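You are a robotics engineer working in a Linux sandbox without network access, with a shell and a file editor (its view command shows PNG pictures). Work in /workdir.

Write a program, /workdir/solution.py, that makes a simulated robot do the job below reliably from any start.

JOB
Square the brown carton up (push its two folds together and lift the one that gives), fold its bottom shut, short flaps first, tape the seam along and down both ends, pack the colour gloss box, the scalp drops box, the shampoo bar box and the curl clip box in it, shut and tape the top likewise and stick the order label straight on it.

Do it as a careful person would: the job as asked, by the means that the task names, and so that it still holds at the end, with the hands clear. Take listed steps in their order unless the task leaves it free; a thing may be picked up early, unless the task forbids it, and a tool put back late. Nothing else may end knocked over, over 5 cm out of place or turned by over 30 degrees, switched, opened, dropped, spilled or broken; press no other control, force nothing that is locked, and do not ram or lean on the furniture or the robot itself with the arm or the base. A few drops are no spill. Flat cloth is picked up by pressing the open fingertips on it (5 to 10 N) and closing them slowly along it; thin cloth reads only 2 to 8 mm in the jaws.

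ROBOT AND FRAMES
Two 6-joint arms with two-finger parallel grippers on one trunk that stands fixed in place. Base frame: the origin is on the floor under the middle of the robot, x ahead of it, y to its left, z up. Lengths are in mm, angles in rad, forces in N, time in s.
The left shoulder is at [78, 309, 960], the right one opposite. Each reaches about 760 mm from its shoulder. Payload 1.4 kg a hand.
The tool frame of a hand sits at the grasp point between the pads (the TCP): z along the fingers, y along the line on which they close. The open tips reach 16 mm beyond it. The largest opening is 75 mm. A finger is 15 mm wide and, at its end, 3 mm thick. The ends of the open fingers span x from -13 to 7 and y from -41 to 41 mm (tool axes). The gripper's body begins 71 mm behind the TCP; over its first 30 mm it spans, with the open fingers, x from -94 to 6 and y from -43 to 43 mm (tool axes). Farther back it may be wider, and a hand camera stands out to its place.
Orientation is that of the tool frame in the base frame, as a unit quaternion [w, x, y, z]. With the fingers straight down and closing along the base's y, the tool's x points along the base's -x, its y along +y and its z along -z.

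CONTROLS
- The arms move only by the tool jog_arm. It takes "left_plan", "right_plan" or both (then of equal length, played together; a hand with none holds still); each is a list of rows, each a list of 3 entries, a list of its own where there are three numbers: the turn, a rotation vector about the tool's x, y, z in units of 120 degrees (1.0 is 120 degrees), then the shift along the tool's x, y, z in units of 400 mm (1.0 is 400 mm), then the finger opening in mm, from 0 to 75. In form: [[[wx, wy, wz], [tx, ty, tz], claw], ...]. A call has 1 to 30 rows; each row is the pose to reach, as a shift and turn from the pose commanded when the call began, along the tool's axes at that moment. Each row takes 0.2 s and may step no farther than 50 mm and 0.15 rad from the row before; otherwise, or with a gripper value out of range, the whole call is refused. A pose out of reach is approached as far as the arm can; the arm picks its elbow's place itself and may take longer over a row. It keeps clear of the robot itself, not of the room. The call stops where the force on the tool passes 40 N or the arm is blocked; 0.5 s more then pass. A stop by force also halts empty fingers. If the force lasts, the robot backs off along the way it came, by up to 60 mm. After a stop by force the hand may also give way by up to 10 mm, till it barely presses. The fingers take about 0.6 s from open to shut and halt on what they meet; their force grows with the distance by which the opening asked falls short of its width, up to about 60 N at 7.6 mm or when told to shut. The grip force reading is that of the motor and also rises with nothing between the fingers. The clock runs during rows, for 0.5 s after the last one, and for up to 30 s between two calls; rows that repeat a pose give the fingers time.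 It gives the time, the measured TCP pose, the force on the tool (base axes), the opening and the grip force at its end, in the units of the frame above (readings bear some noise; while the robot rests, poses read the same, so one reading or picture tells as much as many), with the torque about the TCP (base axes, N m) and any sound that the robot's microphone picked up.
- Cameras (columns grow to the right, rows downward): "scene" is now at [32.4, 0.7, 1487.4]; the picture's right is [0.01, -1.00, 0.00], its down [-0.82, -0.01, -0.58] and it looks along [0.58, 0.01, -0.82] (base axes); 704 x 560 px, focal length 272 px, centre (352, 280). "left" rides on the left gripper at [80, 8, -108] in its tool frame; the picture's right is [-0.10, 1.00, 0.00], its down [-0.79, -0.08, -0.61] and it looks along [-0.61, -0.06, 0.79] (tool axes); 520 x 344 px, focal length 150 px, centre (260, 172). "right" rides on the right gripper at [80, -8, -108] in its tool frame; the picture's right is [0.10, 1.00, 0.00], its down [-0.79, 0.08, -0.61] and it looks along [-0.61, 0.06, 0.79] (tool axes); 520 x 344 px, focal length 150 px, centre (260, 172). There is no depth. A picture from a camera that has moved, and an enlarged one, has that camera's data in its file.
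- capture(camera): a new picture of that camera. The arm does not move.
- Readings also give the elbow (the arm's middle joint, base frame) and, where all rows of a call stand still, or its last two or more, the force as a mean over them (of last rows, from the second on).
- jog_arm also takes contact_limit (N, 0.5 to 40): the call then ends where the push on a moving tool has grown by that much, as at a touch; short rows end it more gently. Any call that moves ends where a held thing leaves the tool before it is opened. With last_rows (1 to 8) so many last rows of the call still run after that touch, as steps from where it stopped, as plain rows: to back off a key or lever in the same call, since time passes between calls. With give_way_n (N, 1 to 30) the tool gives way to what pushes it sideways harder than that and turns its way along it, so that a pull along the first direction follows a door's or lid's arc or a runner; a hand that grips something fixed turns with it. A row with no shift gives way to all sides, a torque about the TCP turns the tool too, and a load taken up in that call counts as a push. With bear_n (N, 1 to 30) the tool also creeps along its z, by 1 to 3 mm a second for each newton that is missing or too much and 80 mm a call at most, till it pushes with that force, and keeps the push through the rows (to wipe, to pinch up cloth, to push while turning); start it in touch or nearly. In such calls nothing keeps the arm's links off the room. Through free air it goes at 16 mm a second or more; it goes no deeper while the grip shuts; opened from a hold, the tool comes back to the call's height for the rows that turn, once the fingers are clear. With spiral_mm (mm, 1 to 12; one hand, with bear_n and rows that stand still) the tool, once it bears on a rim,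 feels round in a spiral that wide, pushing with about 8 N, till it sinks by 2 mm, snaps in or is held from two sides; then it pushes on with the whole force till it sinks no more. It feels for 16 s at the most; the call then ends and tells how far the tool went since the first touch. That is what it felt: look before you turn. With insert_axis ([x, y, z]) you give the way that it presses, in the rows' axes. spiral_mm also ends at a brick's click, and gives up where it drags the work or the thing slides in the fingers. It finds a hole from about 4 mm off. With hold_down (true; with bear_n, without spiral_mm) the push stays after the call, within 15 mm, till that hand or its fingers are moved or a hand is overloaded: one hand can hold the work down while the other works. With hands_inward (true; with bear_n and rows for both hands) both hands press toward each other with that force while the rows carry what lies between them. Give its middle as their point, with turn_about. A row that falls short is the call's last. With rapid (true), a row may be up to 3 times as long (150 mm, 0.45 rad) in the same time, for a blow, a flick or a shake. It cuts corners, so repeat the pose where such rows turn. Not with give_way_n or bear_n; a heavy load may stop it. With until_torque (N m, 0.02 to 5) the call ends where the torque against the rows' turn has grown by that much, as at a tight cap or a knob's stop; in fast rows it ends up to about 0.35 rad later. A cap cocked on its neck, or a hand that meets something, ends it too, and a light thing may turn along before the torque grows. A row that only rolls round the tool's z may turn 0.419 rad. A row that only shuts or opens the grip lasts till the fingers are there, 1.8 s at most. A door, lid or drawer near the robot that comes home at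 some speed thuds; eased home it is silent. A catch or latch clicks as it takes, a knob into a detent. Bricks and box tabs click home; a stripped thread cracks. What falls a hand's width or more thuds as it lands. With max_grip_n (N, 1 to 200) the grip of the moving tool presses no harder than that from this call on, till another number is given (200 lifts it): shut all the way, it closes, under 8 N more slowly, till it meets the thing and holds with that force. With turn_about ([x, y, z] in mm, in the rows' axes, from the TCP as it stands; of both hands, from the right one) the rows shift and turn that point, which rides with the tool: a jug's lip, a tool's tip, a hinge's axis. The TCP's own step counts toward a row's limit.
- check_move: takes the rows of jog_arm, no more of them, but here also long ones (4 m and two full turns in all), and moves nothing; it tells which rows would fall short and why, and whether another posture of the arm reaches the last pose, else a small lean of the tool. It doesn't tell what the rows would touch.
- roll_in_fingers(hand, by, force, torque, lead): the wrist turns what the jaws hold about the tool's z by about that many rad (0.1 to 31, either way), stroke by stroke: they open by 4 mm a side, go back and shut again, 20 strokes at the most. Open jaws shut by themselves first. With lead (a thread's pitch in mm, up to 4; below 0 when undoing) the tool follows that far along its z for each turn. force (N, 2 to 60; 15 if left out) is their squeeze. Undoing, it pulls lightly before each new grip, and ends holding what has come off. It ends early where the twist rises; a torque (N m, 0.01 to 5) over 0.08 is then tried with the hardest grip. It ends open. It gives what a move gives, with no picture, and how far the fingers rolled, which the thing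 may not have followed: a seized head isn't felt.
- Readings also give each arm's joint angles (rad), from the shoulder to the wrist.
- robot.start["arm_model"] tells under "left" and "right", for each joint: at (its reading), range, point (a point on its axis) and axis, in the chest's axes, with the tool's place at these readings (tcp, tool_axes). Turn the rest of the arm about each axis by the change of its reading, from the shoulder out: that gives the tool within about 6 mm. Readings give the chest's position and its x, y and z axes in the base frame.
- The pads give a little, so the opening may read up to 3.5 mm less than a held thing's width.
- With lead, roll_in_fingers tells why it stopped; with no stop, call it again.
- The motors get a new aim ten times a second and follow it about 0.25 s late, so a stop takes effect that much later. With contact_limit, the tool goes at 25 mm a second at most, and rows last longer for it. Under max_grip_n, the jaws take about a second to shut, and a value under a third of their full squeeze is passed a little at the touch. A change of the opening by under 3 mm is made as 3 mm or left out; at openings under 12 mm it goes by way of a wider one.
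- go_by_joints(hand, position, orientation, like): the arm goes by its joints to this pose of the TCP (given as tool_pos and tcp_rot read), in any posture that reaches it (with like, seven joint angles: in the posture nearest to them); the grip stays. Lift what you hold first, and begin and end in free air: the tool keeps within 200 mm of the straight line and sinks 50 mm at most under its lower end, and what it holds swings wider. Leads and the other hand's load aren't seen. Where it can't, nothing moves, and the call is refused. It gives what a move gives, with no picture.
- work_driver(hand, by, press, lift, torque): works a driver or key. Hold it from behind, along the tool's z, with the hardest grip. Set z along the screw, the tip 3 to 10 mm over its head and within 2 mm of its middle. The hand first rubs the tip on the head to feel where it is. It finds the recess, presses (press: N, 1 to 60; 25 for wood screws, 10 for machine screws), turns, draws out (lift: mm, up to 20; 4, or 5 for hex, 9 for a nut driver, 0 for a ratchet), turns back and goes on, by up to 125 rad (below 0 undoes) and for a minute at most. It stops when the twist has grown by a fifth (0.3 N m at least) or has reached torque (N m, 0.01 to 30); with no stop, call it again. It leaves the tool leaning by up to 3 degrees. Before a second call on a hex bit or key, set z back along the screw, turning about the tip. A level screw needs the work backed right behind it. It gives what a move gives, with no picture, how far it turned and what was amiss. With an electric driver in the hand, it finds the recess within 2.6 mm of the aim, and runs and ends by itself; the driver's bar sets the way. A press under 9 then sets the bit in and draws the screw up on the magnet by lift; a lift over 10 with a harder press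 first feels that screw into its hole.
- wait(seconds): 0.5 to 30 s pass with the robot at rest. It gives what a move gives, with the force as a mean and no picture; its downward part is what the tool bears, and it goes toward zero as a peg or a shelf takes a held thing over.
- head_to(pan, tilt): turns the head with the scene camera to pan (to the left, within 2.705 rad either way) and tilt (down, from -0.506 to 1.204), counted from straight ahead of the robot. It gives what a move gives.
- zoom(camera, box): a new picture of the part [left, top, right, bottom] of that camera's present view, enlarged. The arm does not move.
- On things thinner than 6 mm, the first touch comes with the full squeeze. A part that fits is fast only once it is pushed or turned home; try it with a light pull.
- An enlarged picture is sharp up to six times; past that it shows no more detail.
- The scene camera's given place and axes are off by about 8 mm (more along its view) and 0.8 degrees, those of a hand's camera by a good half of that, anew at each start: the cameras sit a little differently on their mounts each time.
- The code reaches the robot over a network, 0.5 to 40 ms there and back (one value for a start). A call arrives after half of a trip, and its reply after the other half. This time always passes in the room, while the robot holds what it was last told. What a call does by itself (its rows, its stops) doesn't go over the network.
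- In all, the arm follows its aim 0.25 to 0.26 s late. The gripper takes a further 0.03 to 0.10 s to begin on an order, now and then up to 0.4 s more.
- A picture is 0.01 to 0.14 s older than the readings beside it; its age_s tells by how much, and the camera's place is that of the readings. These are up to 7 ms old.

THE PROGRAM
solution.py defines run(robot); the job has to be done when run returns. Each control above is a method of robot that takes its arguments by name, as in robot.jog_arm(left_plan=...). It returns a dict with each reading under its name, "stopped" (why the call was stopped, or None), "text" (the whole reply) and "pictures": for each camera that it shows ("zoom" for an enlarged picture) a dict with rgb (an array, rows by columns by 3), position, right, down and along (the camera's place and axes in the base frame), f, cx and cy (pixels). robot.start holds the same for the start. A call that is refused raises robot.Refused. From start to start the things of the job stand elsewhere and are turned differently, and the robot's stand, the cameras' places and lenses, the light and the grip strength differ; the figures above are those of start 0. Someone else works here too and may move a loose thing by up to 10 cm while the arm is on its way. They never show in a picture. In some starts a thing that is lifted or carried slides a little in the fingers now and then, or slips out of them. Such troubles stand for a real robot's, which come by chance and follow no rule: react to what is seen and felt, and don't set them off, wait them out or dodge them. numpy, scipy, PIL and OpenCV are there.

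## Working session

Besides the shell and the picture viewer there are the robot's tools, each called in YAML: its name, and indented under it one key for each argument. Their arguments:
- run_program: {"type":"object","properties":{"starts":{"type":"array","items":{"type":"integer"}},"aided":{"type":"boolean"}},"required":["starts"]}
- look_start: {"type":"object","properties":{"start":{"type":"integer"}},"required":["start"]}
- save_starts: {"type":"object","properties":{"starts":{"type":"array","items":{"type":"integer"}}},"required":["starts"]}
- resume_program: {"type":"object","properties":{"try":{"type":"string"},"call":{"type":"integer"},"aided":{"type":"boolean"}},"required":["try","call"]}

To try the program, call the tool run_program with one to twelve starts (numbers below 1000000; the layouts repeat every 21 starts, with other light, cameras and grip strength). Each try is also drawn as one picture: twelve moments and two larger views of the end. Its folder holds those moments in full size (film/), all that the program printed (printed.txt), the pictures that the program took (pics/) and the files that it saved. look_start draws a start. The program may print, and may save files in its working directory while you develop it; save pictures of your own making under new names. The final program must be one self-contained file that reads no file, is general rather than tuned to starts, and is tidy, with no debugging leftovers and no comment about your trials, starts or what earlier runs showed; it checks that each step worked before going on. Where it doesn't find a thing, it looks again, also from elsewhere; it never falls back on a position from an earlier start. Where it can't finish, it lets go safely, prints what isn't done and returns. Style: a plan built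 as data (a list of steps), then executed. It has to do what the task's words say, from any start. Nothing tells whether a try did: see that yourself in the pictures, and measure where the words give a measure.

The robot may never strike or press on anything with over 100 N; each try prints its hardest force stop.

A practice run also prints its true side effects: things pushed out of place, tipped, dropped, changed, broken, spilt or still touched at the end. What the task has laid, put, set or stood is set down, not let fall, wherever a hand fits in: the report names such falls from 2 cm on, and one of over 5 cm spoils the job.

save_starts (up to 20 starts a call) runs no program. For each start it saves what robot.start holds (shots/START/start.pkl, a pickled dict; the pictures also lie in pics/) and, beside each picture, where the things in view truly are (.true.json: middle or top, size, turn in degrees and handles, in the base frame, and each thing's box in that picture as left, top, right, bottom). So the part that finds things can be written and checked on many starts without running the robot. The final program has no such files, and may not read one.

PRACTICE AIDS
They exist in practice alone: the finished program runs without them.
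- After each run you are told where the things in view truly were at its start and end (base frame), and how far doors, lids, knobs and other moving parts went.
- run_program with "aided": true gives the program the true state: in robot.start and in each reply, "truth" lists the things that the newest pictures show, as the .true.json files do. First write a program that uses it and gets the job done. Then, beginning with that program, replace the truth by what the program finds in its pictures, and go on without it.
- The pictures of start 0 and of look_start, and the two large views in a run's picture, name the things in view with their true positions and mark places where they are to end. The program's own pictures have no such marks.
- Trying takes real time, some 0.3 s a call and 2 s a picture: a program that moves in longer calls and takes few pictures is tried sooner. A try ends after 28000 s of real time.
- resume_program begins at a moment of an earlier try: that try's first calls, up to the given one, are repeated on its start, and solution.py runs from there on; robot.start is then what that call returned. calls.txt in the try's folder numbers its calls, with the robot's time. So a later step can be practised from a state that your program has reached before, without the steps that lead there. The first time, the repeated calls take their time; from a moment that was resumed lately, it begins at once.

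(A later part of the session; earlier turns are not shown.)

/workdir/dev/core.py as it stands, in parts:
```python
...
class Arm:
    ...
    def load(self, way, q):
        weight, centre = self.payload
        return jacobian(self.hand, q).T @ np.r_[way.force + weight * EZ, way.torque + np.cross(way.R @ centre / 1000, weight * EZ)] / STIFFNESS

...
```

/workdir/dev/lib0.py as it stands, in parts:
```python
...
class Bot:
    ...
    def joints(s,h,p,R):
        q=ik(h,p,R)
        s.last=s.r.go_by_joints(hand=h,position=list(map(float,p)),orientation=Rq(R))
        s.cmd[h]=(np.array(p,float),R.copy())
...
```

View /workdir/start0/pics/000_scene.png

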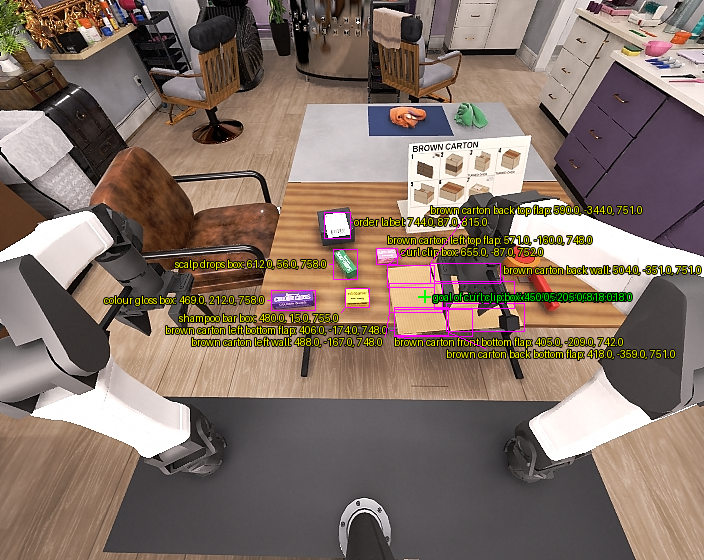

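```bash
cd /workdir; ls shots/12 shots/12/pics; python3 - <<'E'
import json,glob
f=glob.glob('shots/12/pics/*scene*.true.json')[0]
d=json.load(open(f))
for t in (d if isinstance(d,list) else d.get('things',d)): print(t)
E
cat runs/023_start12/out.txt | head -40; cat dev/e12.py dev/e13b.py
```

```text
shots/12:
pics
start.pkl

shots/12/pics:
000_left.json
000_left.png
000_left.true.json
000_right.json
000_right.png
000_right.true.json
000_scene.json
000_scene.png
000_scene.true.json
{'name': 'brown carton', 'centre': [440.0, -145.0, 742.0], 'size': [220.0, 96.0, 4.0], 'yaw': -90.0, 'tilt': 0, 'foot_top_z': [740.0, 743.0]}
{'name': 'colour gloss box', 'centre': [359.0, 245.0, 758.0], 'size': [36.0, 125.0, 36.0], 'yaw': 14.0, 'tilt': 0, 'foot_top_z': [740.0, 776.0], 'box': [199, 307, 264, 344]}
{'name': 'brown carton inside', 'top': [398.0, -145.0, 818.0], 'size': [208.0, 138.0], 'yaw': -90.0}
{'name': 'scalp drops box', 'centre': [491.0, 96.0, 758.0], 'size': [36.0, 100.0, 36.0], 'yaw': 84.0, 'tilt': 0, 'foot_top_z': [740.0, 776.0], 'box': [292, 249, 315, 294]}
{'name': 'shampoo bar box', 'centre': [310.0, 81.0, 755.0], 'size': [50.0, 70.0, 30.0], 'yaw': -53.0, 'tilt': 0, 'foot_top_z': [740.0, 770.0], 'box': [288, 323, 329, 367]}
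{'name': 'curl clip box', 'centre': [533.0, 201.0, 752.0], 'size': [45.0, 65.0, 25.0], 'yaw': -28.0, 'tilt': 0, 'foot_top_z': [740.0, 765.0], 'box': [243, 245, 278, 274]}
{'name': 'order label', 'centre': [590.0, 80.0, 815.0], 'size': [76.0, 114.0, 0.0], 'yaw': -90.0, 'tilt': 0, 'foot_top_z': [814.0, 816.0], 'box': [291, 203, 325, 242]}
{'name': 'brown carton left bottom flap', 'centre': [358.0, -110.0, 748.0], 'handles': [[328.0, -134.0, 749.0]], 'moves': 'turns', 'axis': [0.0, -1.0, 0.03], 'pivot': [396.0, -110.0, 748.0], 'now': 0.0, 'shut_open': [90.0, 0.0], 'box': [363, 304, 434, 340]}
{'name': 'brown carton front bottom flap', 'centre': [354.0, -145.0, 742.0], 'handles': [[324.0, -109.0, 742.0]], 'moves': 'turns', 'axis': [0.0, 1.0, 0.0], 'pivot': [392.0, -145.0, 742.0], 'now': 0.0, 'shut_open': [90.0, 0.0], 'box': [364, 311, 466, 342]}
{'name': 'brown carton left wall', 'centre': [440.0, -110.0, 748.0], 'moves': 'turns', 'axis': [-1.0, 0.0, 0.0], 'pivot': [440.0, -185.0, 749.0], 'now': 2.0, 'shut_open': [90.0, 0.0], 'box': [359, 270, 428, 308]}
{'name': 'brown carton back bottom flap', 'centre': [354.0, -295.0, 751.0], 'handles': [[324.0, -331.0, 751.0]], 'moves': 'turns', 'axis': [0.0, -1.0, 0.0], 'pivot': [392.0, -295.0, 751.0], 'now': 0.0, 'shut_open': [90.0, 0.0], 'box': [432, 301, 538, 338]}
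{'name': 'brown carton left top flap', 'centre': [522.0, -110.0, 748.0], 'handles': [[552.0, -110.0, 748.0]], 'moves': 'turns', 'axis': [0.0, 1.0, -0.03], 'pivot': [484.0, -110.0, 748.0], 'now': 0.0, 'shut_open': [90.0, 0.0], 'box': [359, 247, 415, 273]}
{'name': 'brown carton front top flap', 'centre': [526.0, -145.0, 742.0], 'handles': [[556.0, -145.0, 742.0]], 'moves': 'turns', 'axis': [0.0, -1.0, 0.0], 'pivot': [488.0, -145.0, 742.0], 'now': 0.0, 'shut_open': [90.0, 0.0]}
{'name': 'brown carton back wall', 'centre': [440.0, -295.0, 751.0], 'moves': 'turns', 'axis': [-1.0, 0.0, 0.0], 'pivot': [440.0, -405.0, 749.0], 'now': 178.0, 'shut_open': [90.0, 0.0], 'box': [424, 264, 529, 304]}
{'name': 'brown carton back top flap', 'centre': [526.0, -295.0, 751.0], 'handles': [[556.0, -295.0, 751.0]], 'moves': 'turns', 'axis': [0.0, 1.0, 0.0], 'pivot': [488.0, -295.0, 751.0], 'now': 0.0, 'shut_open': [90.0, 0.0], 'box': [451, 239, 515, 267]}
{'name': 'label feeder', 'centre': [616.0, 80.0, 777.0], 'size': [120.0, 118.0, 75.0], 'yaw': -90.0, 'tilt': 0, 'foot_top_z': [740.0, 815.0], 'box': [283, 195, 336, 250]}
   T  back_b 0.0;  back_t 0.0;  front_b -0.0;  front_t 0.0;  left_b -0.1;  right_b 0.3;  right_t -0.0;  right wall 82.6
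{'name': 'brown carton', 'centre': [443.0, -114.0, 742.0], 'size': [220.0, 96.0, 4.0], 'yaw': -89.0, 'tilt': 0, 'foot_top_z': [740.0, 744.0]}
L(1) t=70.4 l p=[411.   10.3 830.9] e=[ 0.5 -0.1  1.6] re=[-0.2 -0.2  0.2] F=[-0.1  1.  -5.5] w=74.9
   T  back_b -0.3;  back_t 0.0;  front_b 0.2;  front_t 0.3;  left_b -0.1;  right_b 0.3;  right_t -0.0;  right wall 67.9
{'name': 'brown carton', 'centre': [519.0, -94.0, 742.0], 'size': [220.0, 96.0, 4.0], 'yaw': -113.0, 'tilt': 0, 'foot_top_z': [740.0, 744.0]}
squeeze t=72.6 l p=[406.8 -24.5 838.8] e=[ -5.3 -11.9   9.5] re=[-1.7 -1.1 -2.9] F=[-4.3  4.4  5.6] w=74.8
squeeze t=72.6 r p=[ 422.  -248.4  839.4] e=[-7.2 12.5  3.6] re=[2.7 1.6 0.8] F=[-6.6  3.5  1.1] w=0.0
   T  back_b -0.4;  back_t 0.0;  front_b 0.2;  front_t 0.7;  left_b -0.1;  right_b 0.3;  right_t -0.0;  right wall 67.7
{'name': 'brown carton', 'centre': [521.0, -109.0, 745.0], 'size': [220.0, 96.0, 4.0], 'yaw': -111.0, 'tilt': 2, 'foot_top_z': [742.0, 749.0]}
0 t=74.0 l p=[411.5 -26.  880.4] e=[ -0.6 -13.4  21.1] re=[-3.  -2.8 -2.7] F=[ 3.8 -2.8 -5.9] w=74.9
0 t=74.0 r p=[ 422.1 -248.9  868.2] e=[-7.1 12.   2.4] re=[2.7 2.  0.9] F=[ 0.9  1.7 -5. ] w=0.0
   T  back_b -0.5;  back_t 0.0;  front_b 0.2;  front_t -0.0;  left_b -0.1;  right_b 0.3;  right_t -0.0;  right wall 70.5
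{'name': 'brown carton', 'centre': [524.0, -104.0, 742.0], 'size': [220.0, 96.0, 4.0], 'yaw': -109.0, 'tilt': 0, 'foot_top_z': [740.0, 744.0]}
20 t=75.8 l p=[416.8 -27.4 917.6] e=[ -1.7 -15.3  20.5] re=[-3.  -3.5 -2.8] F=[-1.  -2.  -4.8] w=74.9
20 t=75.8 r p=[ 427.4 -247.2  905.3] e=[-6.4 13.4  3.2] re=[2.7 2.  0.7] F=[-1.   0.7 -3.9] w=0.0
   T  back_b -0.5;  back_t 0.0;  front_b 0.2;  left_b -0.1;  left_t 0.0;  right_b 0.3;  right_t -0.0;  right wall 72.2
{'name': 'brown carton', 'centre': [526.0, -102.0, 742.0], 'size': [220.0, 96.0, 4.0], 'yaw': -107.0, 'tilt': 0, 'foot_top_z': [740.0, 743.0]}
45 t=78.0 l p=[428.1 -23.8 940.7] e=[ -1.4 -12.5  12.8] re=[-2.4 -2.6 -2.2] F=[-8.4  2.4 -0.5] w=74.9
45 t=78.0 r p=[ 436.  -247.5  933.9] e=[-6.1 12.5  1.9] re=[2.8 2.  0.7] F=[ 1.5 -0.3 -4.5] w=0.0
   T  back_b -0.5;  back_t 0.0;  front_b 0.2;  left_b -0.1;  left_t 0.0;  right_b 0.3;  right_t -0.0;  right wall 67.9
{'name': 'brown carton', 'centre': [526.0, -102.0, 742.0], 'size': [220.0, 96.0, 4.0], 'yaw': -107.0, 'tilt': 0, 'foot_top_z': [740.0, 743.0]}
70 t=80.2 l p=[440.2 -22.  932.7] e=[ -1.8 -11.5   9.1] re=[-2.  -2.3 -1.8] F=[-9.9  1.6 -0.6] w=74.9
70 t=80.2 r p=[ 445.6 -246.2  933. ] e=[-6.1 13.2  5. ] re=[2.8 1.4 0.9] F=[-8.3  2.1  0. ] w=0.0
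   T  back_b -0.5;  back_t 0.0;  front_b 0.2;  left_b -0.1;  left_t 0.0;  right_b 0.3;  right_t -0.0;  right wall 67.9
{'name': 'brown carton', 'centre': [526.0, -102.0, 742.0], 'size': [220.0, 96.0, 4.0], 'yaw': -107.0, 'tilt': 0, 'foot_top_z': [740.0, 743.0]}
90 t=82.2 l p=[448.4 -21.  918.4] e=[ -3.1 -11.2   8.2] re=[-1.6 -1.9 -1.7] F=[-14.7   0.4  -0.5] w=74.9
90 t=82.2 r p=[ 452.3 -246.2  920.8] e=[-6.8 12.7  5. ] re=[2.9 1.5 0.9] F=[-8.5  0.6 -0.2] w=0.0
   T  back_b -0.3;  back_t 0.0;  front_b 0.2;  left_b -0.1;  left_t 0.0;  right_b 0.3;  right_t -0.0;  right wall 67.6
{'name': 'brown carton', 'centre': [526.0, -101.0, 742.0], 'size': [220.0, 96.0, 4.0], 'yaw': -107.0, 'tilt': 0, 'foot_top_z': [740.0, 743.0]}
down t=84.4 l p=[450.  -24.2 910. ] e=[ -1.5 -14.4  23.8] re=[-4.3 -2.6 -2.3] F=[-0.3  0.3  6.6] w=74.7
down t=84.4 r p=[ 453.5 -246.8  897.6] e=[-5.6 12.1  5.8] re=[2.7 1.3 1.1] F=[-0.5 -1.   3.3] w=0.0
   T  back_b 2.5;  back_t 0.0;  front_b 0.2;  left_b -0.1;  left_t 0.0;  right_b 0.3;  right_t -0.0;  right wall 63.6
{'name': 'brown carton', 'centre': [527.0, -101.0, 742.0], 'size': [220.0, 96.0, 4.0], 'yaw': -107.0, 'tilt': 0, 'foot_top_z': [740.0, 743.0]}
off t=86.7 l p=[448.1  10.2 893.5] e=[-1.8 -2.9  7.3] re=[-1.8 -0.2 -0.4] F=[ 7.6 -1.9 -2.8] w=74.9
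off t=86.7 r p=[ 460.4 -277.6  894.5] e=[-0.4  4.2  2.7] re=[ 1.7 -0.3  0.5] F=[-6.4  4.7 -0.3] w=0.0
   T  back_b 1.5;  back_t 0.0;  front_b 0.3;  left_b -0.1;  left_t 0.0;  right_b 0.3;  right_t -0.0;  right wall 57.8
{'name': 'brown carton', 'centre': [521.0, -84.0, 742.0], 'size': [220.0, 96.0, 4.0], 'yaw': -114.0, 'tilt': 0, 'foot_top_z': [740.0, 743.0]}
def gunpose(roller,d,p,tau,ug):
    p=np.radians(p); t=np.radians(tau)
    u=-d*np.cos(p)-EZ*np.sin(p); w=-d*np.sin(p)+EZ*np.cos(p); n=np.cross(u,w)
    return roller-(141.5-ug)*u+32.5*w, frame(-n*np.cos(t)+u*np.sin(t),y=-w)
def run(robot):
    b=Bot(robot)
    b.head(-0.5,0.9)
    b.swing('left',V(330,250,950),DOWN)
    tau,ug=20,-50
    u=rot(EZ,10)@EX; w=np.cross(EZ,u); G=V(464,-536,765)+ug*u-17.5*w
    u=rot(EZ,22)@EX; w=np.cross(EZ,u); t=np.radians(tau); R=frame(-EZ*np.cos(t)+u*np.sin(t),y=-w)
    b.swing('right',G+V(0,0,130),R)
    b.move(right=Way(G+V(0,0,50),R,75),exact=1)
    b.move(right=Way(G,R,75),exact=2,tag='down')
    b.zoom(G,400); b.tell('gun'); b.zoom(b.right.p,200,'right')
    b.move(right=Way(grip=0),hold=3,tag='shut')
    b.zoom(G,400); b.tell('gun'); b.zoom(b.right.p,200,'right')
    b.move(right=Way(G+V(0,0,100)),step=10,hold=2,tag='lift'); P(b.right.wrench(),b.last['right_torque'])
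    b.zoom(G+V(0,0,100),400); b.tell('gun')
    b.move(right=Way(G+V(0,0,70)),step=10,hold=2,tag='lower'); P(b.right.wrench(),b.last['right_torque'])
    d=rot(EZ,100)@EX
    p,R=gunpose(V(440,-370,860),d,50,tau,ug)
    b.move(right=[Way(G+V(0,0,200)),Way(p,R)],step=20,turn=4,hold=2,tag='posed'); P(b.right.wrench(),b.last['right_torque'])
    b.zoom(p,600); b.tell('gun'); b.cap('right')
def gunway(roller,d,p,F=V(0,0,0),tau=20,ug=-50):
    p=np.radians(p); t=np.radians(tau)
    u=-d*np.cos(p)-EZ*np.sin(p); w=-d*np.sin(p)+EZ*np.cos(p); n=np.cross(u,w)
    tcp=roller-(141.5-ug)*u+32.5*w
    return Way(tcp, frame(-n*np.cos(t)+u*np.sin(t),y=-w),force=F,torque=np.cross(roller-tcp,F)/1000)
def run(robot):
    b=Bot(robot); b.restore(STATE)
    d=rot(EZ,95)@EX
    S=V(450,-385,752+12)
    def see(s):
        b.zoom(S+d*(s-20)+V(0,0,10),220,'left'); P(b.thing('red tape gun'))
    b.move(right=gunway(S+V(0,0,25),d,60),step=10,exact=1)
    b.move(right=gunway(S,d,60,V(0,0,-6)),step=5,hold=2,tag='down')
    b.move(right=gunway(S+25*d,d,60,V(0,1,-6)),step=5,hold=2,tag='6N'); see(25)
    b.move(right=gunway(S+25*d,d,60,V(0,1,-14)),step=5,hold=2,tag='14N')
    b.move(right=gunway(S+50*d,d,60,V(0,2,-14)),step=5,hold=2,tag='14N'); see(50)
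    b.move(right=gunway(S+50*d,d,95,V(0,0,-10)),step=5,turn=3,hold=2,tag='95'); see(50)
    b.move(right=gunway(S+75*d,d,95,V(0,1,-10)),step=5,turn=3,hold=2,tag='95'); see(75)
    b.move(right=gunway(S+75*d,d,30,V(0,0,-6)),step=5,turn=3,hold=2,tag='30'); see(75)
    b.move(right=gunway(S+100*d,d,30,V(0,1,-6)),step=5,turn=3,hold=2,tag='30'); see(100)
```

```bash
cd /workdir; mkdir -p src; cat > src/10_geometry.py <<'E'
"""Makes up a flat carton, packs four boxes in it, tapes it shut and labels it.

Lengths are in mm, forces in N, and angles in degrees except those of the joints.
"""
from dataclasses import dataclass, field, replace
from functools import lru_cache
from itertools import product

import cv2
import numpy as np
from scipy import ndimage, optimize
from scipy.spatial.transform import Rotation

# ---------------------------------------------------------------- geometry

EX, EY, EZ = np.eye(3)
ZERO = np.zeros(3)


class Failed(Exception):
    """A step did not come out as it should."""


def vec(*values):
    return np.array(values, float)


def norm(v):
    return float(np.linalg.norm(v))


def unit(v):
    return np.asarray(v, float) / norm(v)


def sin(degrees):
    return np.sin(np.radians(degrees))


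def cos(degrees):
    return np.cos(np.radians(degrees))


def heading(degrees):
    return vec(cos(degrees), sin(degrees), 0)


def azimuth(v):
    return float(np.degrees(np.arctan2(v[1], v[0])))


def wrap(degrees, period=360):
    return (degrees + period / 2) % period - period / 2


def level(v):
    return vec(v[0], v[1], 0)


def rot(axis, degrees):
    return Rotation.from_rotvec(unit(axis) * np.radians(degrees)).as_matrix()


def rotvec(R):
    return Rotation.from_matrix(R).as_rotvec()


def frame(z, x=None, y=None):
    """Axes with the given z, and x or y as near to the given one as can be."""
    z = unit(z)
    if x is None:
        x = np.cross(y, z)
    x = unit(x - z * (z @ x))
    return np.column_stack([x, np.cross(z, x), z])


@dataclass
class Solid:
    """A box in space: its middle, its axes as columns, and its size along them."""
    centre: np.ndarray
    axes: np.ndarray
    size: np.ndarray

    def at(self, x, y, z):
        return self.centre + self.axes @ vec(x, y, z)

    @property
    def yaw(self):
        return azimuth(self.axes[:, 0])

    def corners(self):
        return self.centre + np.array(list(product((-0.5, 0.5), repeat=3))) * self.size @ self.axes.T


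def standing(x, y, floor, yaw, size):
    return Solid(vec(x, y, floor + size[2] / 2), rot(EZ, yaw), vec(*size))


def gaps(spheres, solids):
    """Distance of each sphere (x, y, z, radius) from the nearest of the solids."""
    centres, axes, sizes = (np.array([getattr(s, k) for s in solids]) for k in ("centre", "axes", "size"))
    d = np.abs((spheres[None, :, :3] - centres[:, None]) @ axes) - sizes[:, None] / 2
    return (np.linalg.norm(np.maximum(d, 0), axis=2) + np.minimum(d.max(2), 0)).min(0) - spheres[:, 3]


E
cat > src/20_arms.py <<'E'
# ---------------------------------------------------------------- the arms

SIDE = {"left": 1, "right": -1}
OTHER = {"left": "right", "right": "left"}
DOWN = np.diag([-1.0, 1.0, -1.0])
LOW = vec(-2.583, -1.536, 0.30, -1.536, 0.035, -2.059)
HIGH = vec(3.019, 2.059, 3.054, 1.536, 3.107, 2.059)
STIFFNESS = vec(80, 80, 80, 10, 10, 10)
FRICTION = np.radians([0.42, 1.3, 1.3, 1.4, 1.0, 0.7])
UPPER_ARM, FOREARM, FOREARM_RISE = 264.0, np.hypot(245, 60), np.arctan2(60, 245)
TIP = 16.0
OPEN = 75.0


def shoulder_of(hand):
    return vec(60, 300 * SIDE[hand], 960)


def inverse(hand, p, R):
    """Joint angles for a tool pose; beyond reach the elbow's angle comes out under its limit."""
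    s = SIDE[hand]
    z = R[:, 2]
    w = p - 166.3 * z - 44 * R[:, 0] - shoulder_of(hand)
    yaw = np.arctan2(w[1], w[0])
    out, across = vec(np.cos(yaw), np.sin(yaw), 0), vec(-np.sin(yaw), np.cos(yaw), 0)
    pitch = np.arctan2(-z[2], z @ out)
    r, h = np.hypot(w[0], w[1]) - 20 - 74 * np.cos(pitch), w[2] + 74 * np.sin(pitch)
    span = np.hypot(r, h)
    shoulder = np.arctan2(r, h) - np.arccos(np.clip((UPPER_ARM**2 + span**2 - FOREARM**2) / (2 * UPPER_ARM * span), -1, 1))
    fore = FOREARM_RISE - np.arctan2(h - UPPER_ARM * np.cos(shoulder), r - UPPER_ARM * np.sin(shoulder))
    elbow = fore - shoulder + np.pi / 2 - max(0.0, span - UPPER_ARM - FOREARM) / 100
    x0 = -np.sin(pitch) * out - np.cos(pitch) * EZ
    roll = np.arctan2(-R[:, 1] @ x0, R[:, 0] @ x0)
    return vec(-s * yaw, shoulder, elbow, pitch - fore, np.pi / 2 + s * np.arcsin(np.clip(z @ across, -1, 1)), -s * roll)


def turn_about(axis, angle):
    R, i, j = np.eye(3), (axis + 1) % 3, (axis + 2) % 3
    R[i, i] = R[j, j] = np.cos(angle)
    R[j, i] = np.sin(angle)
    R[i, j] = -R[j, i]
    return R


def chain(hand, q):
    """Tool position and axes, and a point on and the direction of each joint's axis."""
    s = SIDE[hand]
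    R0 = turn_about(2, -s * q[0])
    R1 = R0 @ turn_about(1, q[1])
    R2 = R1 @ turn_about(1, q[2] - np.pi / 2)
    R3 = R2 @ turn_about(1, q[3])
    R4 = R3 @ turn_about(2, s * (q[4] - np.pi / 2))
    R5 = R4 @ turn_about(0, -s * q[5])
    base = shoulder_of(hand)
    shoulder = base + 20 * R0[:, 0]
    elbow = shoulder + UPPER_ARM * R1[:, 2]
    wrist = elbow + R2 @ vec(245, 0, 60)
    hub = wrist + 74 * R3[:, 0]
    tcp = hub + R5 @ vec(166.3, 0, -44)
    axes = np.array([-s * EZ, R0[:, 1], R0[:, 1], R0[:, 1], s * R3[:, 2], -s * R4[:, 0]])
    return tcp, np.column_stack([-R5[:, 2], R5[:, 1], R5[:, 0]]), np.array([base, shoulder, elbow, wrist, hub, hub]), axes


def jacobian(hand, q):
    tcp, _, points, axes = chain(hand, q)
    return np.vstack([np.cross(axes, tcp - points).T / 1000, axes.T])


def margin(hand, way):
    """How far the joint nearest to a limit is from it at this waypoint."""
    q = inverse(hand, way.p, way.R)
    return float(min((q - LOW).min(), (HIGH - q).min()))


@dataclass
class Way:
    """A waypoint: TCP position, tool axes, opening, and the force and torque to exert there. None keeps the last."""
    p: np.ndarray = None
    R: np.ndarray = None
    grip: float = None
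    force: np.ndarray = None
    torque: np.ndarray = None

    def after(self, last):
        return replace(last, **{k: v for k, v in vars(self).items() if v is not None})

    def toward(self, other, f):
        R = self.R @ Rotation.from_rotvec(rotvec(self.R.T @ other.R) * f).as_matrix()
        return Way(self.p + f * (other.p - self.p), R, other.grip,
                   self.force + f * (other.force - self.force), self.torque + f * (other.torque - self.torque))

    def moved(self, shift, force=None):
        return replace(self, p=self.p + shift, force=self.force if force is None else force)

    @property
    def tip(self):
        return self.p + TIP * self.R[:, 2]


def tip_at(point, R, grip=0.0, force=ZERO):
    return Way(point - TIP * R[:, 2], R, grip, force, np.cross(TIP * R[:, 2], force) / 1000)


@dataclass
class Load:
    """What a hand holds, in tool axes: its weight, its centre of mass and spheres that wrap it."""
    weight: float = 0.0
    centre: np.ndarray = field(default_factory=lambda: ZERO)
    spheres: np.ndarray = field(default_factory=lambda: np.empty((0, 4)))


@lru_cache(maxsize=None)
def hand_spheres(hand, grip):
    """Spheres that wrap the fingers (the first twelve), the gripper and its camera, in tool axes."""
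    finger = [(-3, 2, 11, 6), (-3, 3, 0, 8), (-4, 5, -15, 10), (-6, 8, -33, 13), (-10, 11, -54, 16), (-36, 11, -58, 16)]
    fingers = [(x, s * (grip / 2 + y), z, r) for x, y, z, r in finger for s in (1, -1)]
    body = [(x, y, -88, 22) for x in (-76, -44, -12) for y in (-26, 0, 26)]
    motor = [(-44, 0, -125, 36), (-44, 0, -166, 40)]
    camera = [(80, 8 * SIDE[hand], -108, 20), (52, 4 * SIDE[hand], -112, 14), (22, 0, -112, 16)]
    return np.array(fingers + body + motor + camera, float)


class Arm:
    """One arm's state, and what its soft joints must be told to get where they should be."""

    def __init__(self, hand, reading):
        self.hand = hand
        self.read(reading)
        self.command = self.q.copy()
        self.band = np.array([-FRICTION, FRICTION])
        self.sense = np.zeros(6, int)
        self.load = Load()
        self.goal = Way(self.p, self.R, OPEN, ZERO, ZERO)

    def read(self, reading):
        w, x, y, z = reading[self.hand + "_tcp_rot"]
        self.p, self.R = vec(*reading[self.hand + "_tool_pos"]), Rotation.from_quat([x, y, z, w]).as_matrix()
        self.q = np.delete(reading[self.hand + "_joint angles"], 2)
        self.width = reading[self.hand + "_width"]

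    @property
    def tip(self):
        return self.p + TIP * self.R[:, 2]

    def spheres(self, q, grip):
        tcp, R, (_, shoulder, elbow, wrist, _, _), _ = chain(self.hand, q)
        local = np.vstack([hand_spheres(self.hand, round(grip)), self.load.spheres])
        links = [(*(wrist + f * (elbow - wrist)), 48) for f in (0, 0.25, 0.5, 0.75, 1)] + [(*(elbow + shoulder) / 2, 50)]
        return np.vstack([np.column_stack([tcp + local[:, :3] @ R.T, local[:, 3]]), links])

    def spheres_at(self, way):
        return self.spheres(inverse(self.hand, way.p, way.R), way.grip)

    def give(self, way, q):
        """How far the joints yield to the load and to the force wanted."""
        up = self.load.weight * EZ
        wrench = np.r_[way.force + up, way.torque + np.cross(way.R @ self.load.centre / 1000, up)]
        return jacobian(self.hand, q).T @ wrench / STIFFNESS

    def commands(self, ways):
        """Joint commands that lead the waypoints by what friction and force take."""
        at, out = self.q.copy(), []
        for way in ways:
            q = inverse(self.hand, way.p, way.R)
            moves = np.abs(q - at) > 0.0015
            self.sense = np.where(moves, np.sign(q - at), self.sense).astype(int)
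            at = np.where(moves, q, at)
            lead = np.where(self.sense > 0, self.band[1], np.where(self.sense < 0, self.band[0], 0))
            out.append(np.clip(at + lead + self.give(way, q), LOW + 0.015, HIGH - 0.015))
        return out

    def learn(self, before):
        """After a move through free air: take the lag of each joint that slid as its friction."""
        lag = self.command - self.q - self.give(self.goal, self.q)
        short = (inverse(self.hand, self.goal.p, self.goal.R) - self.q) * self.sense > 0
        for j, sense in enumerate(self.sense):
            if sense and (short[j] or abs(self.q[j] - before[j]) > 0.003):
                self.band[int(sense > 0), j] = sense * np.clip(sense * lag[j], 0, 2.2 * FRICTION[j])

    def miss(self):
        return norm(self.p - self.goal.p), np.degrees(norm(rotvec(self.R.T @ self.goal.R)))


def apart(a, b):
    """The gap between two sets of spheres."""
    return float((np.linalg.norm(a[:, None, :3] - b[None, :, :3], axis=2) - a[:, None, 3] - b[None, :, 3]).min())


class Router:
    """Finds a way through free air for one arm, in joint space."""
    CLEAR = 28.0
    STRIDE = 0.06

    def __init__(self, arm, goal, solids, other=None):
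        self.arm, self.solids, self.other = arm, solids, other
        self.grips = {arm.goal.grip, goal.grip}
        self.start, self.end = (inverse(arm.hand, w.p, w.R) for w in (arm.goal, goal))
        self.ends = [(s[:, :3], self.gaps(s)) for s in map(self.spheres, (self.start, self.end))]

    def spheres(self, q):
        return np.vstack([self.arm.spheres(q, grip) for grip in self.grips])

    def gaps(self, spheres):
        gap = gaps(spheres, self.solids)
        if self.other is not None:
            between = np.linalg.norm(spheres[:, None, :3] - self.other[None, :, :3], axis=2) - self.other[None, :, 3]
            gap = np.minimum(gap, between.min(1) - spheres[:, 3])
        return gap

    def free(self, q):
        """Clear of everything; near either end of the way, by as little as the end itself is."""
        spheres = self.spheres(q)
        need = np.min([gap - 3 + 0.2 * np.linalg.norm(spheres[:, :3] - at, axis=1) for at, gap in self.ends], 0)
        return bool((self.gaps(spheres) >= np.minimum(need, self.CLEAR)).all())

    def line(self, a, b):
        n = int(np.abs(b - a).max() / self.STRIDE) + 1
        return [a + (b - a) * k / n for k in range(1, n + 1)]

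    def open(self, *nodes):
        return all(self.free(q) for a, b in zip(nodes, nodes[1:]) for q in self.line(a, b))

    def retreats(self, q):
        """Postures that lie a clear stretch up or back from this one."""
        p, R = chain(self.arm.hand, q)[:2]
        shifts = [d * r for r in (50, 110, 180) for d in (EZ, -R[:, 2], unit(EZ - R[:, 2]))]
        postures = (np.clip(inverse(self.arm.hand, p + shift, R), LOW + 0.1, HIGH - 0.1) for shift in shifts)
        return [q] + [r for r in postures if self.open(q, r)]

    def nodes(self):
        if self.open(self.start, self.end):
            return [self.start, self.end]
        firsts, lasts = self.retreats(self.start), self.retreats(self.end)

        def length(vias):
            return np.abs(np.diff([self.start, *vias, self.end], axis=0)).max(1).sum()

        for vias in sorted(product(firsts, lasts), key=length)[:40]:
            if self.open(*vias):
                return [self.start, *vias, self.end]
        rng = np.random.default_rng(0)
        for spread in np.linspace(0.2, 1.0, 250):
            a, b = firsts[rng.integers(len(firsts))], lasts[rng.integers(len(lasts))]
            via = np.clip(a + rng.random() * (b - a) + spread * rng.normal(size=6) * vec(0.7, 0.6, 0.6, 0.8, 0.6, 0.4), LOW + 0.1, HIGH - 0.1)
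            if self.free(via) and self.open(a, via, b):
                return [self.start, a, via, b, self.end]
        return None

    def path(self):
        nodes = self.nodes()
        return nodes and [q for a, b in zip(nodes, nodes[1:]) if norm(b - a) > 1e-6 for q in self.line(a, b)] + [self.end]


class Body:
    """Moves the two arms."""

    def __init__(self, robot):
        self.robot = robot
        self.last = robot.start
        self.arms = {hand: Arm(hand, self.last) for hand in SIDE}
        self.left, self.right = self.arms["left"], self.arms["right"]

    def take(self, reply):
        self.last = reply
        for arm in self.arms.values():
            arm.read(reply)
        return reply

    def wait(self, seconds):
        self.take(self.robot.wait(seconds=seconds))

    def play(self, rows, **options):
        """Send joint commands with openings, cut up to suit the limits of a row and of a call."""
        poses = {h: [chain(h, self.arms[h].command)[:2] + (None, self.arms[h].command)] for h in rows}
        for row in zip(*rows.values()):
            parts = 1
            for h, (q, _) in zip(rows, row):
                (p, R), (p0, R0) = chain(h, q)[:2], poses[h][-1][:2]
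                parts = max(parts, int(norm(p - p0) / 46) + 1, int(norm(rotvec(R0.T @ R)) / 0.14) + 1)
            for h, (q, grip) in zip(rows, row):
                poses[h] += [chain(h, part)[:2] + (grip, part) for part in np.linspace(poses[h][-1][3], q, parts + 1)[1:]]
        done, total = 0, len(poses[next(iter(rows))]) - 1
        while done < total:
            end = done + 1
            while end < min(done + 30, total) and all(np.trace(ps[done][1].T @ ps[end + 1][1]) > -0.5 for ps in poses.values()):
                end += 1
            plans = {}
            for h, ps in poses.items():
                p0, R0 = ps[done][:2]
                plans[h + "_plan"] = [[(rotvec(R0.T @ R) / np.radians(120)).tolist(), (R0.T @ (p - p0) / 400).tolist(), float(grip)]
                                      for p, R, grip, _ in ps[done + 1:end + 1]]
            stopped = self.take(self.robot.jog_arm(**plans, **options))["stopped"]
            for h, ps in poses.items():
                self.arms[h].command = self.arms[h].q.copy() if stopped else ps[end][3]
            if stopped:
                return False
            done = end
        return True

    def move(self, left=None, right=None, step=35, turn=7, hold=0, exact=0, **options):
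        """Straight from waypoint to waypoint, by at most step and turn a row; with exact, set right at the end so many times."""
        paths = {}
        for h, ways in (("left", left), ("right", right)):
            if ways is not None:
                paths[h] = [self.arms[h].goal]
                for way in ways if isinstance(ways, list) else [ways]:
                    paths[h].append(way.after(paths[h][-1]))
        fine = {h: [] for h in paths}
        for i in range(1, max(map(len, paths.values()))):
            legs = {h: (path[min(i - 1, len(path) - 1)], path[min(i, len(path) - 1)]) for h, path in paths.items()}
            n = max(int(max(norm(b.p - a.p) / step, np.degrees(norm(rotvec(a.R.T @ b.R))) / turn, norm(b.force - a.force) / 3) - 1e-6) + 1
                    for a, b in legs.values())
            for h, (a, b) in legs.items():
                fine[h] += [a.toward(b, k / n) for k in range(1, n + 1)]
        for _ in range(exact + 1):
            before, rows = {h: self.arms[h].q.copy() for h in fine}, {}
            for h, ways in fine.items():
                ways = ways + ways[-1:] * max(hold, 2 if exact else 0)
                rows[h] = list(zip(self.arms[h].commands(ways), (way.grip for way in ways)))
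                self.arms[h].goal = ways[-1]
            if not self.play(rows, **options):
                return False
            if exact:
                for h in fine:
                    self.arms[h].learn(before[h])
            if all(off < 1.5 and turned < 0.7 for off, turned in (self.arms[h].miss() for h in fine)):
                break
            fine = {h: ways[-1:] for h, ways in fine.items()}
        return True

    def follow(self, paths, goals, exact):
        """Along paths in joint space, all ending together."""
        n = max(len(path) for path in paths.values()) * 2 // 3 + 1
        ways = {}
        for h, path in paths.items():
            picks = (path[int(np.ceil(len(path) * k / n)) - 1] for k in range(1, n))
            ways[h] = [Way(*chain(h, q)[:2], goals[h].grip, ZERO, ZERO) for q in picks] + [goals[h]]
        if not self.move(**ways, step=46, turn=8, exact=exact) or any(self.arms[h].miss()[0] > 30 for h in paths):
            raise Failed("an arm was held up on its way")

    def travel(self, solids, exact=0, **goals):
        """Through free air, round the solids and round each other."""
        goals = {h: way.after(replace(self.arms[h].goal, force=ZERO, torque=ZERO)) for h, way in goals.items()}
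        now = {h: arm.spheres_at(arm.goal) for h, arm in self.arms.items()}
        if len(goals) == 2:
            paths = {h: Router(self.arms[h], goals[h], solids).path() for h in goals}
            if all(paths.values()):
                spheres = [[self.arms[h].spheres(path[int(f * (len(path) - 1))], goals[h].grip) for h, path in paths.items()]
                           for f in np.linspace(0, 1, 25)]
                between = [apart(*pair) for pair in spheres]
                if min(between) >= min(35, between[0] - 2, between[-1] - 2):
                    return self.follow(paths, goals, exact)
        for order in (list(goals), list(goals)[::-1])[:len(goals)]:
            there, paths = dict(now), {}
            for h in order:
                paths[h] = Router(self.arms[h], goals[h], solids, there[OTHER[h]]).path()
                there[h] = self.arms[h].spheres_at(goals[h])
            if all(paths.values()):
                for h in order:
                    self.follow({h: paths[h]}, goals, exact)
                return None
        raise Failed("no free way for the arm")

    def ease(self, hand, ways, solids, ignore=0):
        """How comfortably the arm does these waypoints: 1 with room to spare, 0 at a limit or in touch."""
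        reach = min(margin(hand, way) for way in ways) / 0.3
        if reach < 0 or not solids:
            return reach
        return min(reach, min(gaps(self.arms[hand].spheres_at(way)[ignore:], solids).min() for way in ways) / 25)


E
python3 - <<'E'
import json,glob,pickle
for k in (0,3,7,12):
    d=json.load(open(f'/workdir/shots/{k}/pics/000_scene.true.json'))
    L=d if isinstance(d,list) else d.get('things',d)
    print(k,[ (t['name'],t.get('centre'),t.get('size'),t.get('yaw')) for t in L if 'carton' not in t['name'] and 'box' not in t['name'] or 'leaflet' in t['name']])
E
grep -h -i "leaflet\|gun" runs/0*/out.txt | sort | uniq | head -5; head -5 runs/023_start12/calls.txt; tail -3 runs/023_start12/calls.txt; ls runs/023_start12
```

```text
0 [('order label', [744.0, 87.0, 815.0], [76.0, 114.0, 0.0], -78.0)]
3 [('order label', [680.0, 132.0, 815.0], [76.0, 114.0, 0.0], -98.0)]
7 [('order label', [622.0, 126.0, 815.0], [76.0, 114.0, 0.0], -110.0), ('label feeder', [646.0, 118.0, 777.0], [120.0, 118.0, 75.0], -110.0)]
12 [('order label', [590.0, 80.0, 815.0], [76.0, 114.0, 0.0], -90.0), ('label feeder', [616.0, 80.0, 777.0], [120.0, 118.0, 75.0], -90.0)]
   T bc front bottom flap -0.0; bc left bottom flap 0.6; bc back wall 178.0; bc left wall 2.0; bc back bottom flap 0.0; bc back top flap 0.0; bc front top flap -0.0; bc left top flap 0.0; carton leaflet [[769.0, -240.0, 873.0], -90.0, 0]
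   T red tape gun [[446.0, -515.0, 841.0], 23.0, 8]
   T red tape gun [[461.0, -524.0, 769.0], 22.0, 0]
   T red tape gun [[464.0, -536.0, 769.0], 10.0, 0]
['brown carton', 'colour gloss box', 'brown carton inside', 'scalp drops box', 'shampoo bar box', 'curl clip box', 'order label', 'brown carton left wall', 'red tape gun', 'brown carton left top flap', 'brown carton left bottom flap', 'brown carton front top flap', 'brown carton front bottom flap', 'label feeder', 'brown carton back wall', 'brown carton back top flap']
1 1.3 s head_to
2 2.7 s go_by_joints
3 3.8 s go_by_joints
4 7.2 s jog_arm
5 8.8 s jog_arm
65 84.5 s zoom
66 86.7 s jog_arm
67 86.7 s zoom
calls.txt
film
film.png
out.txt
pics
printed.txt
solution.py
state.jsonl
```

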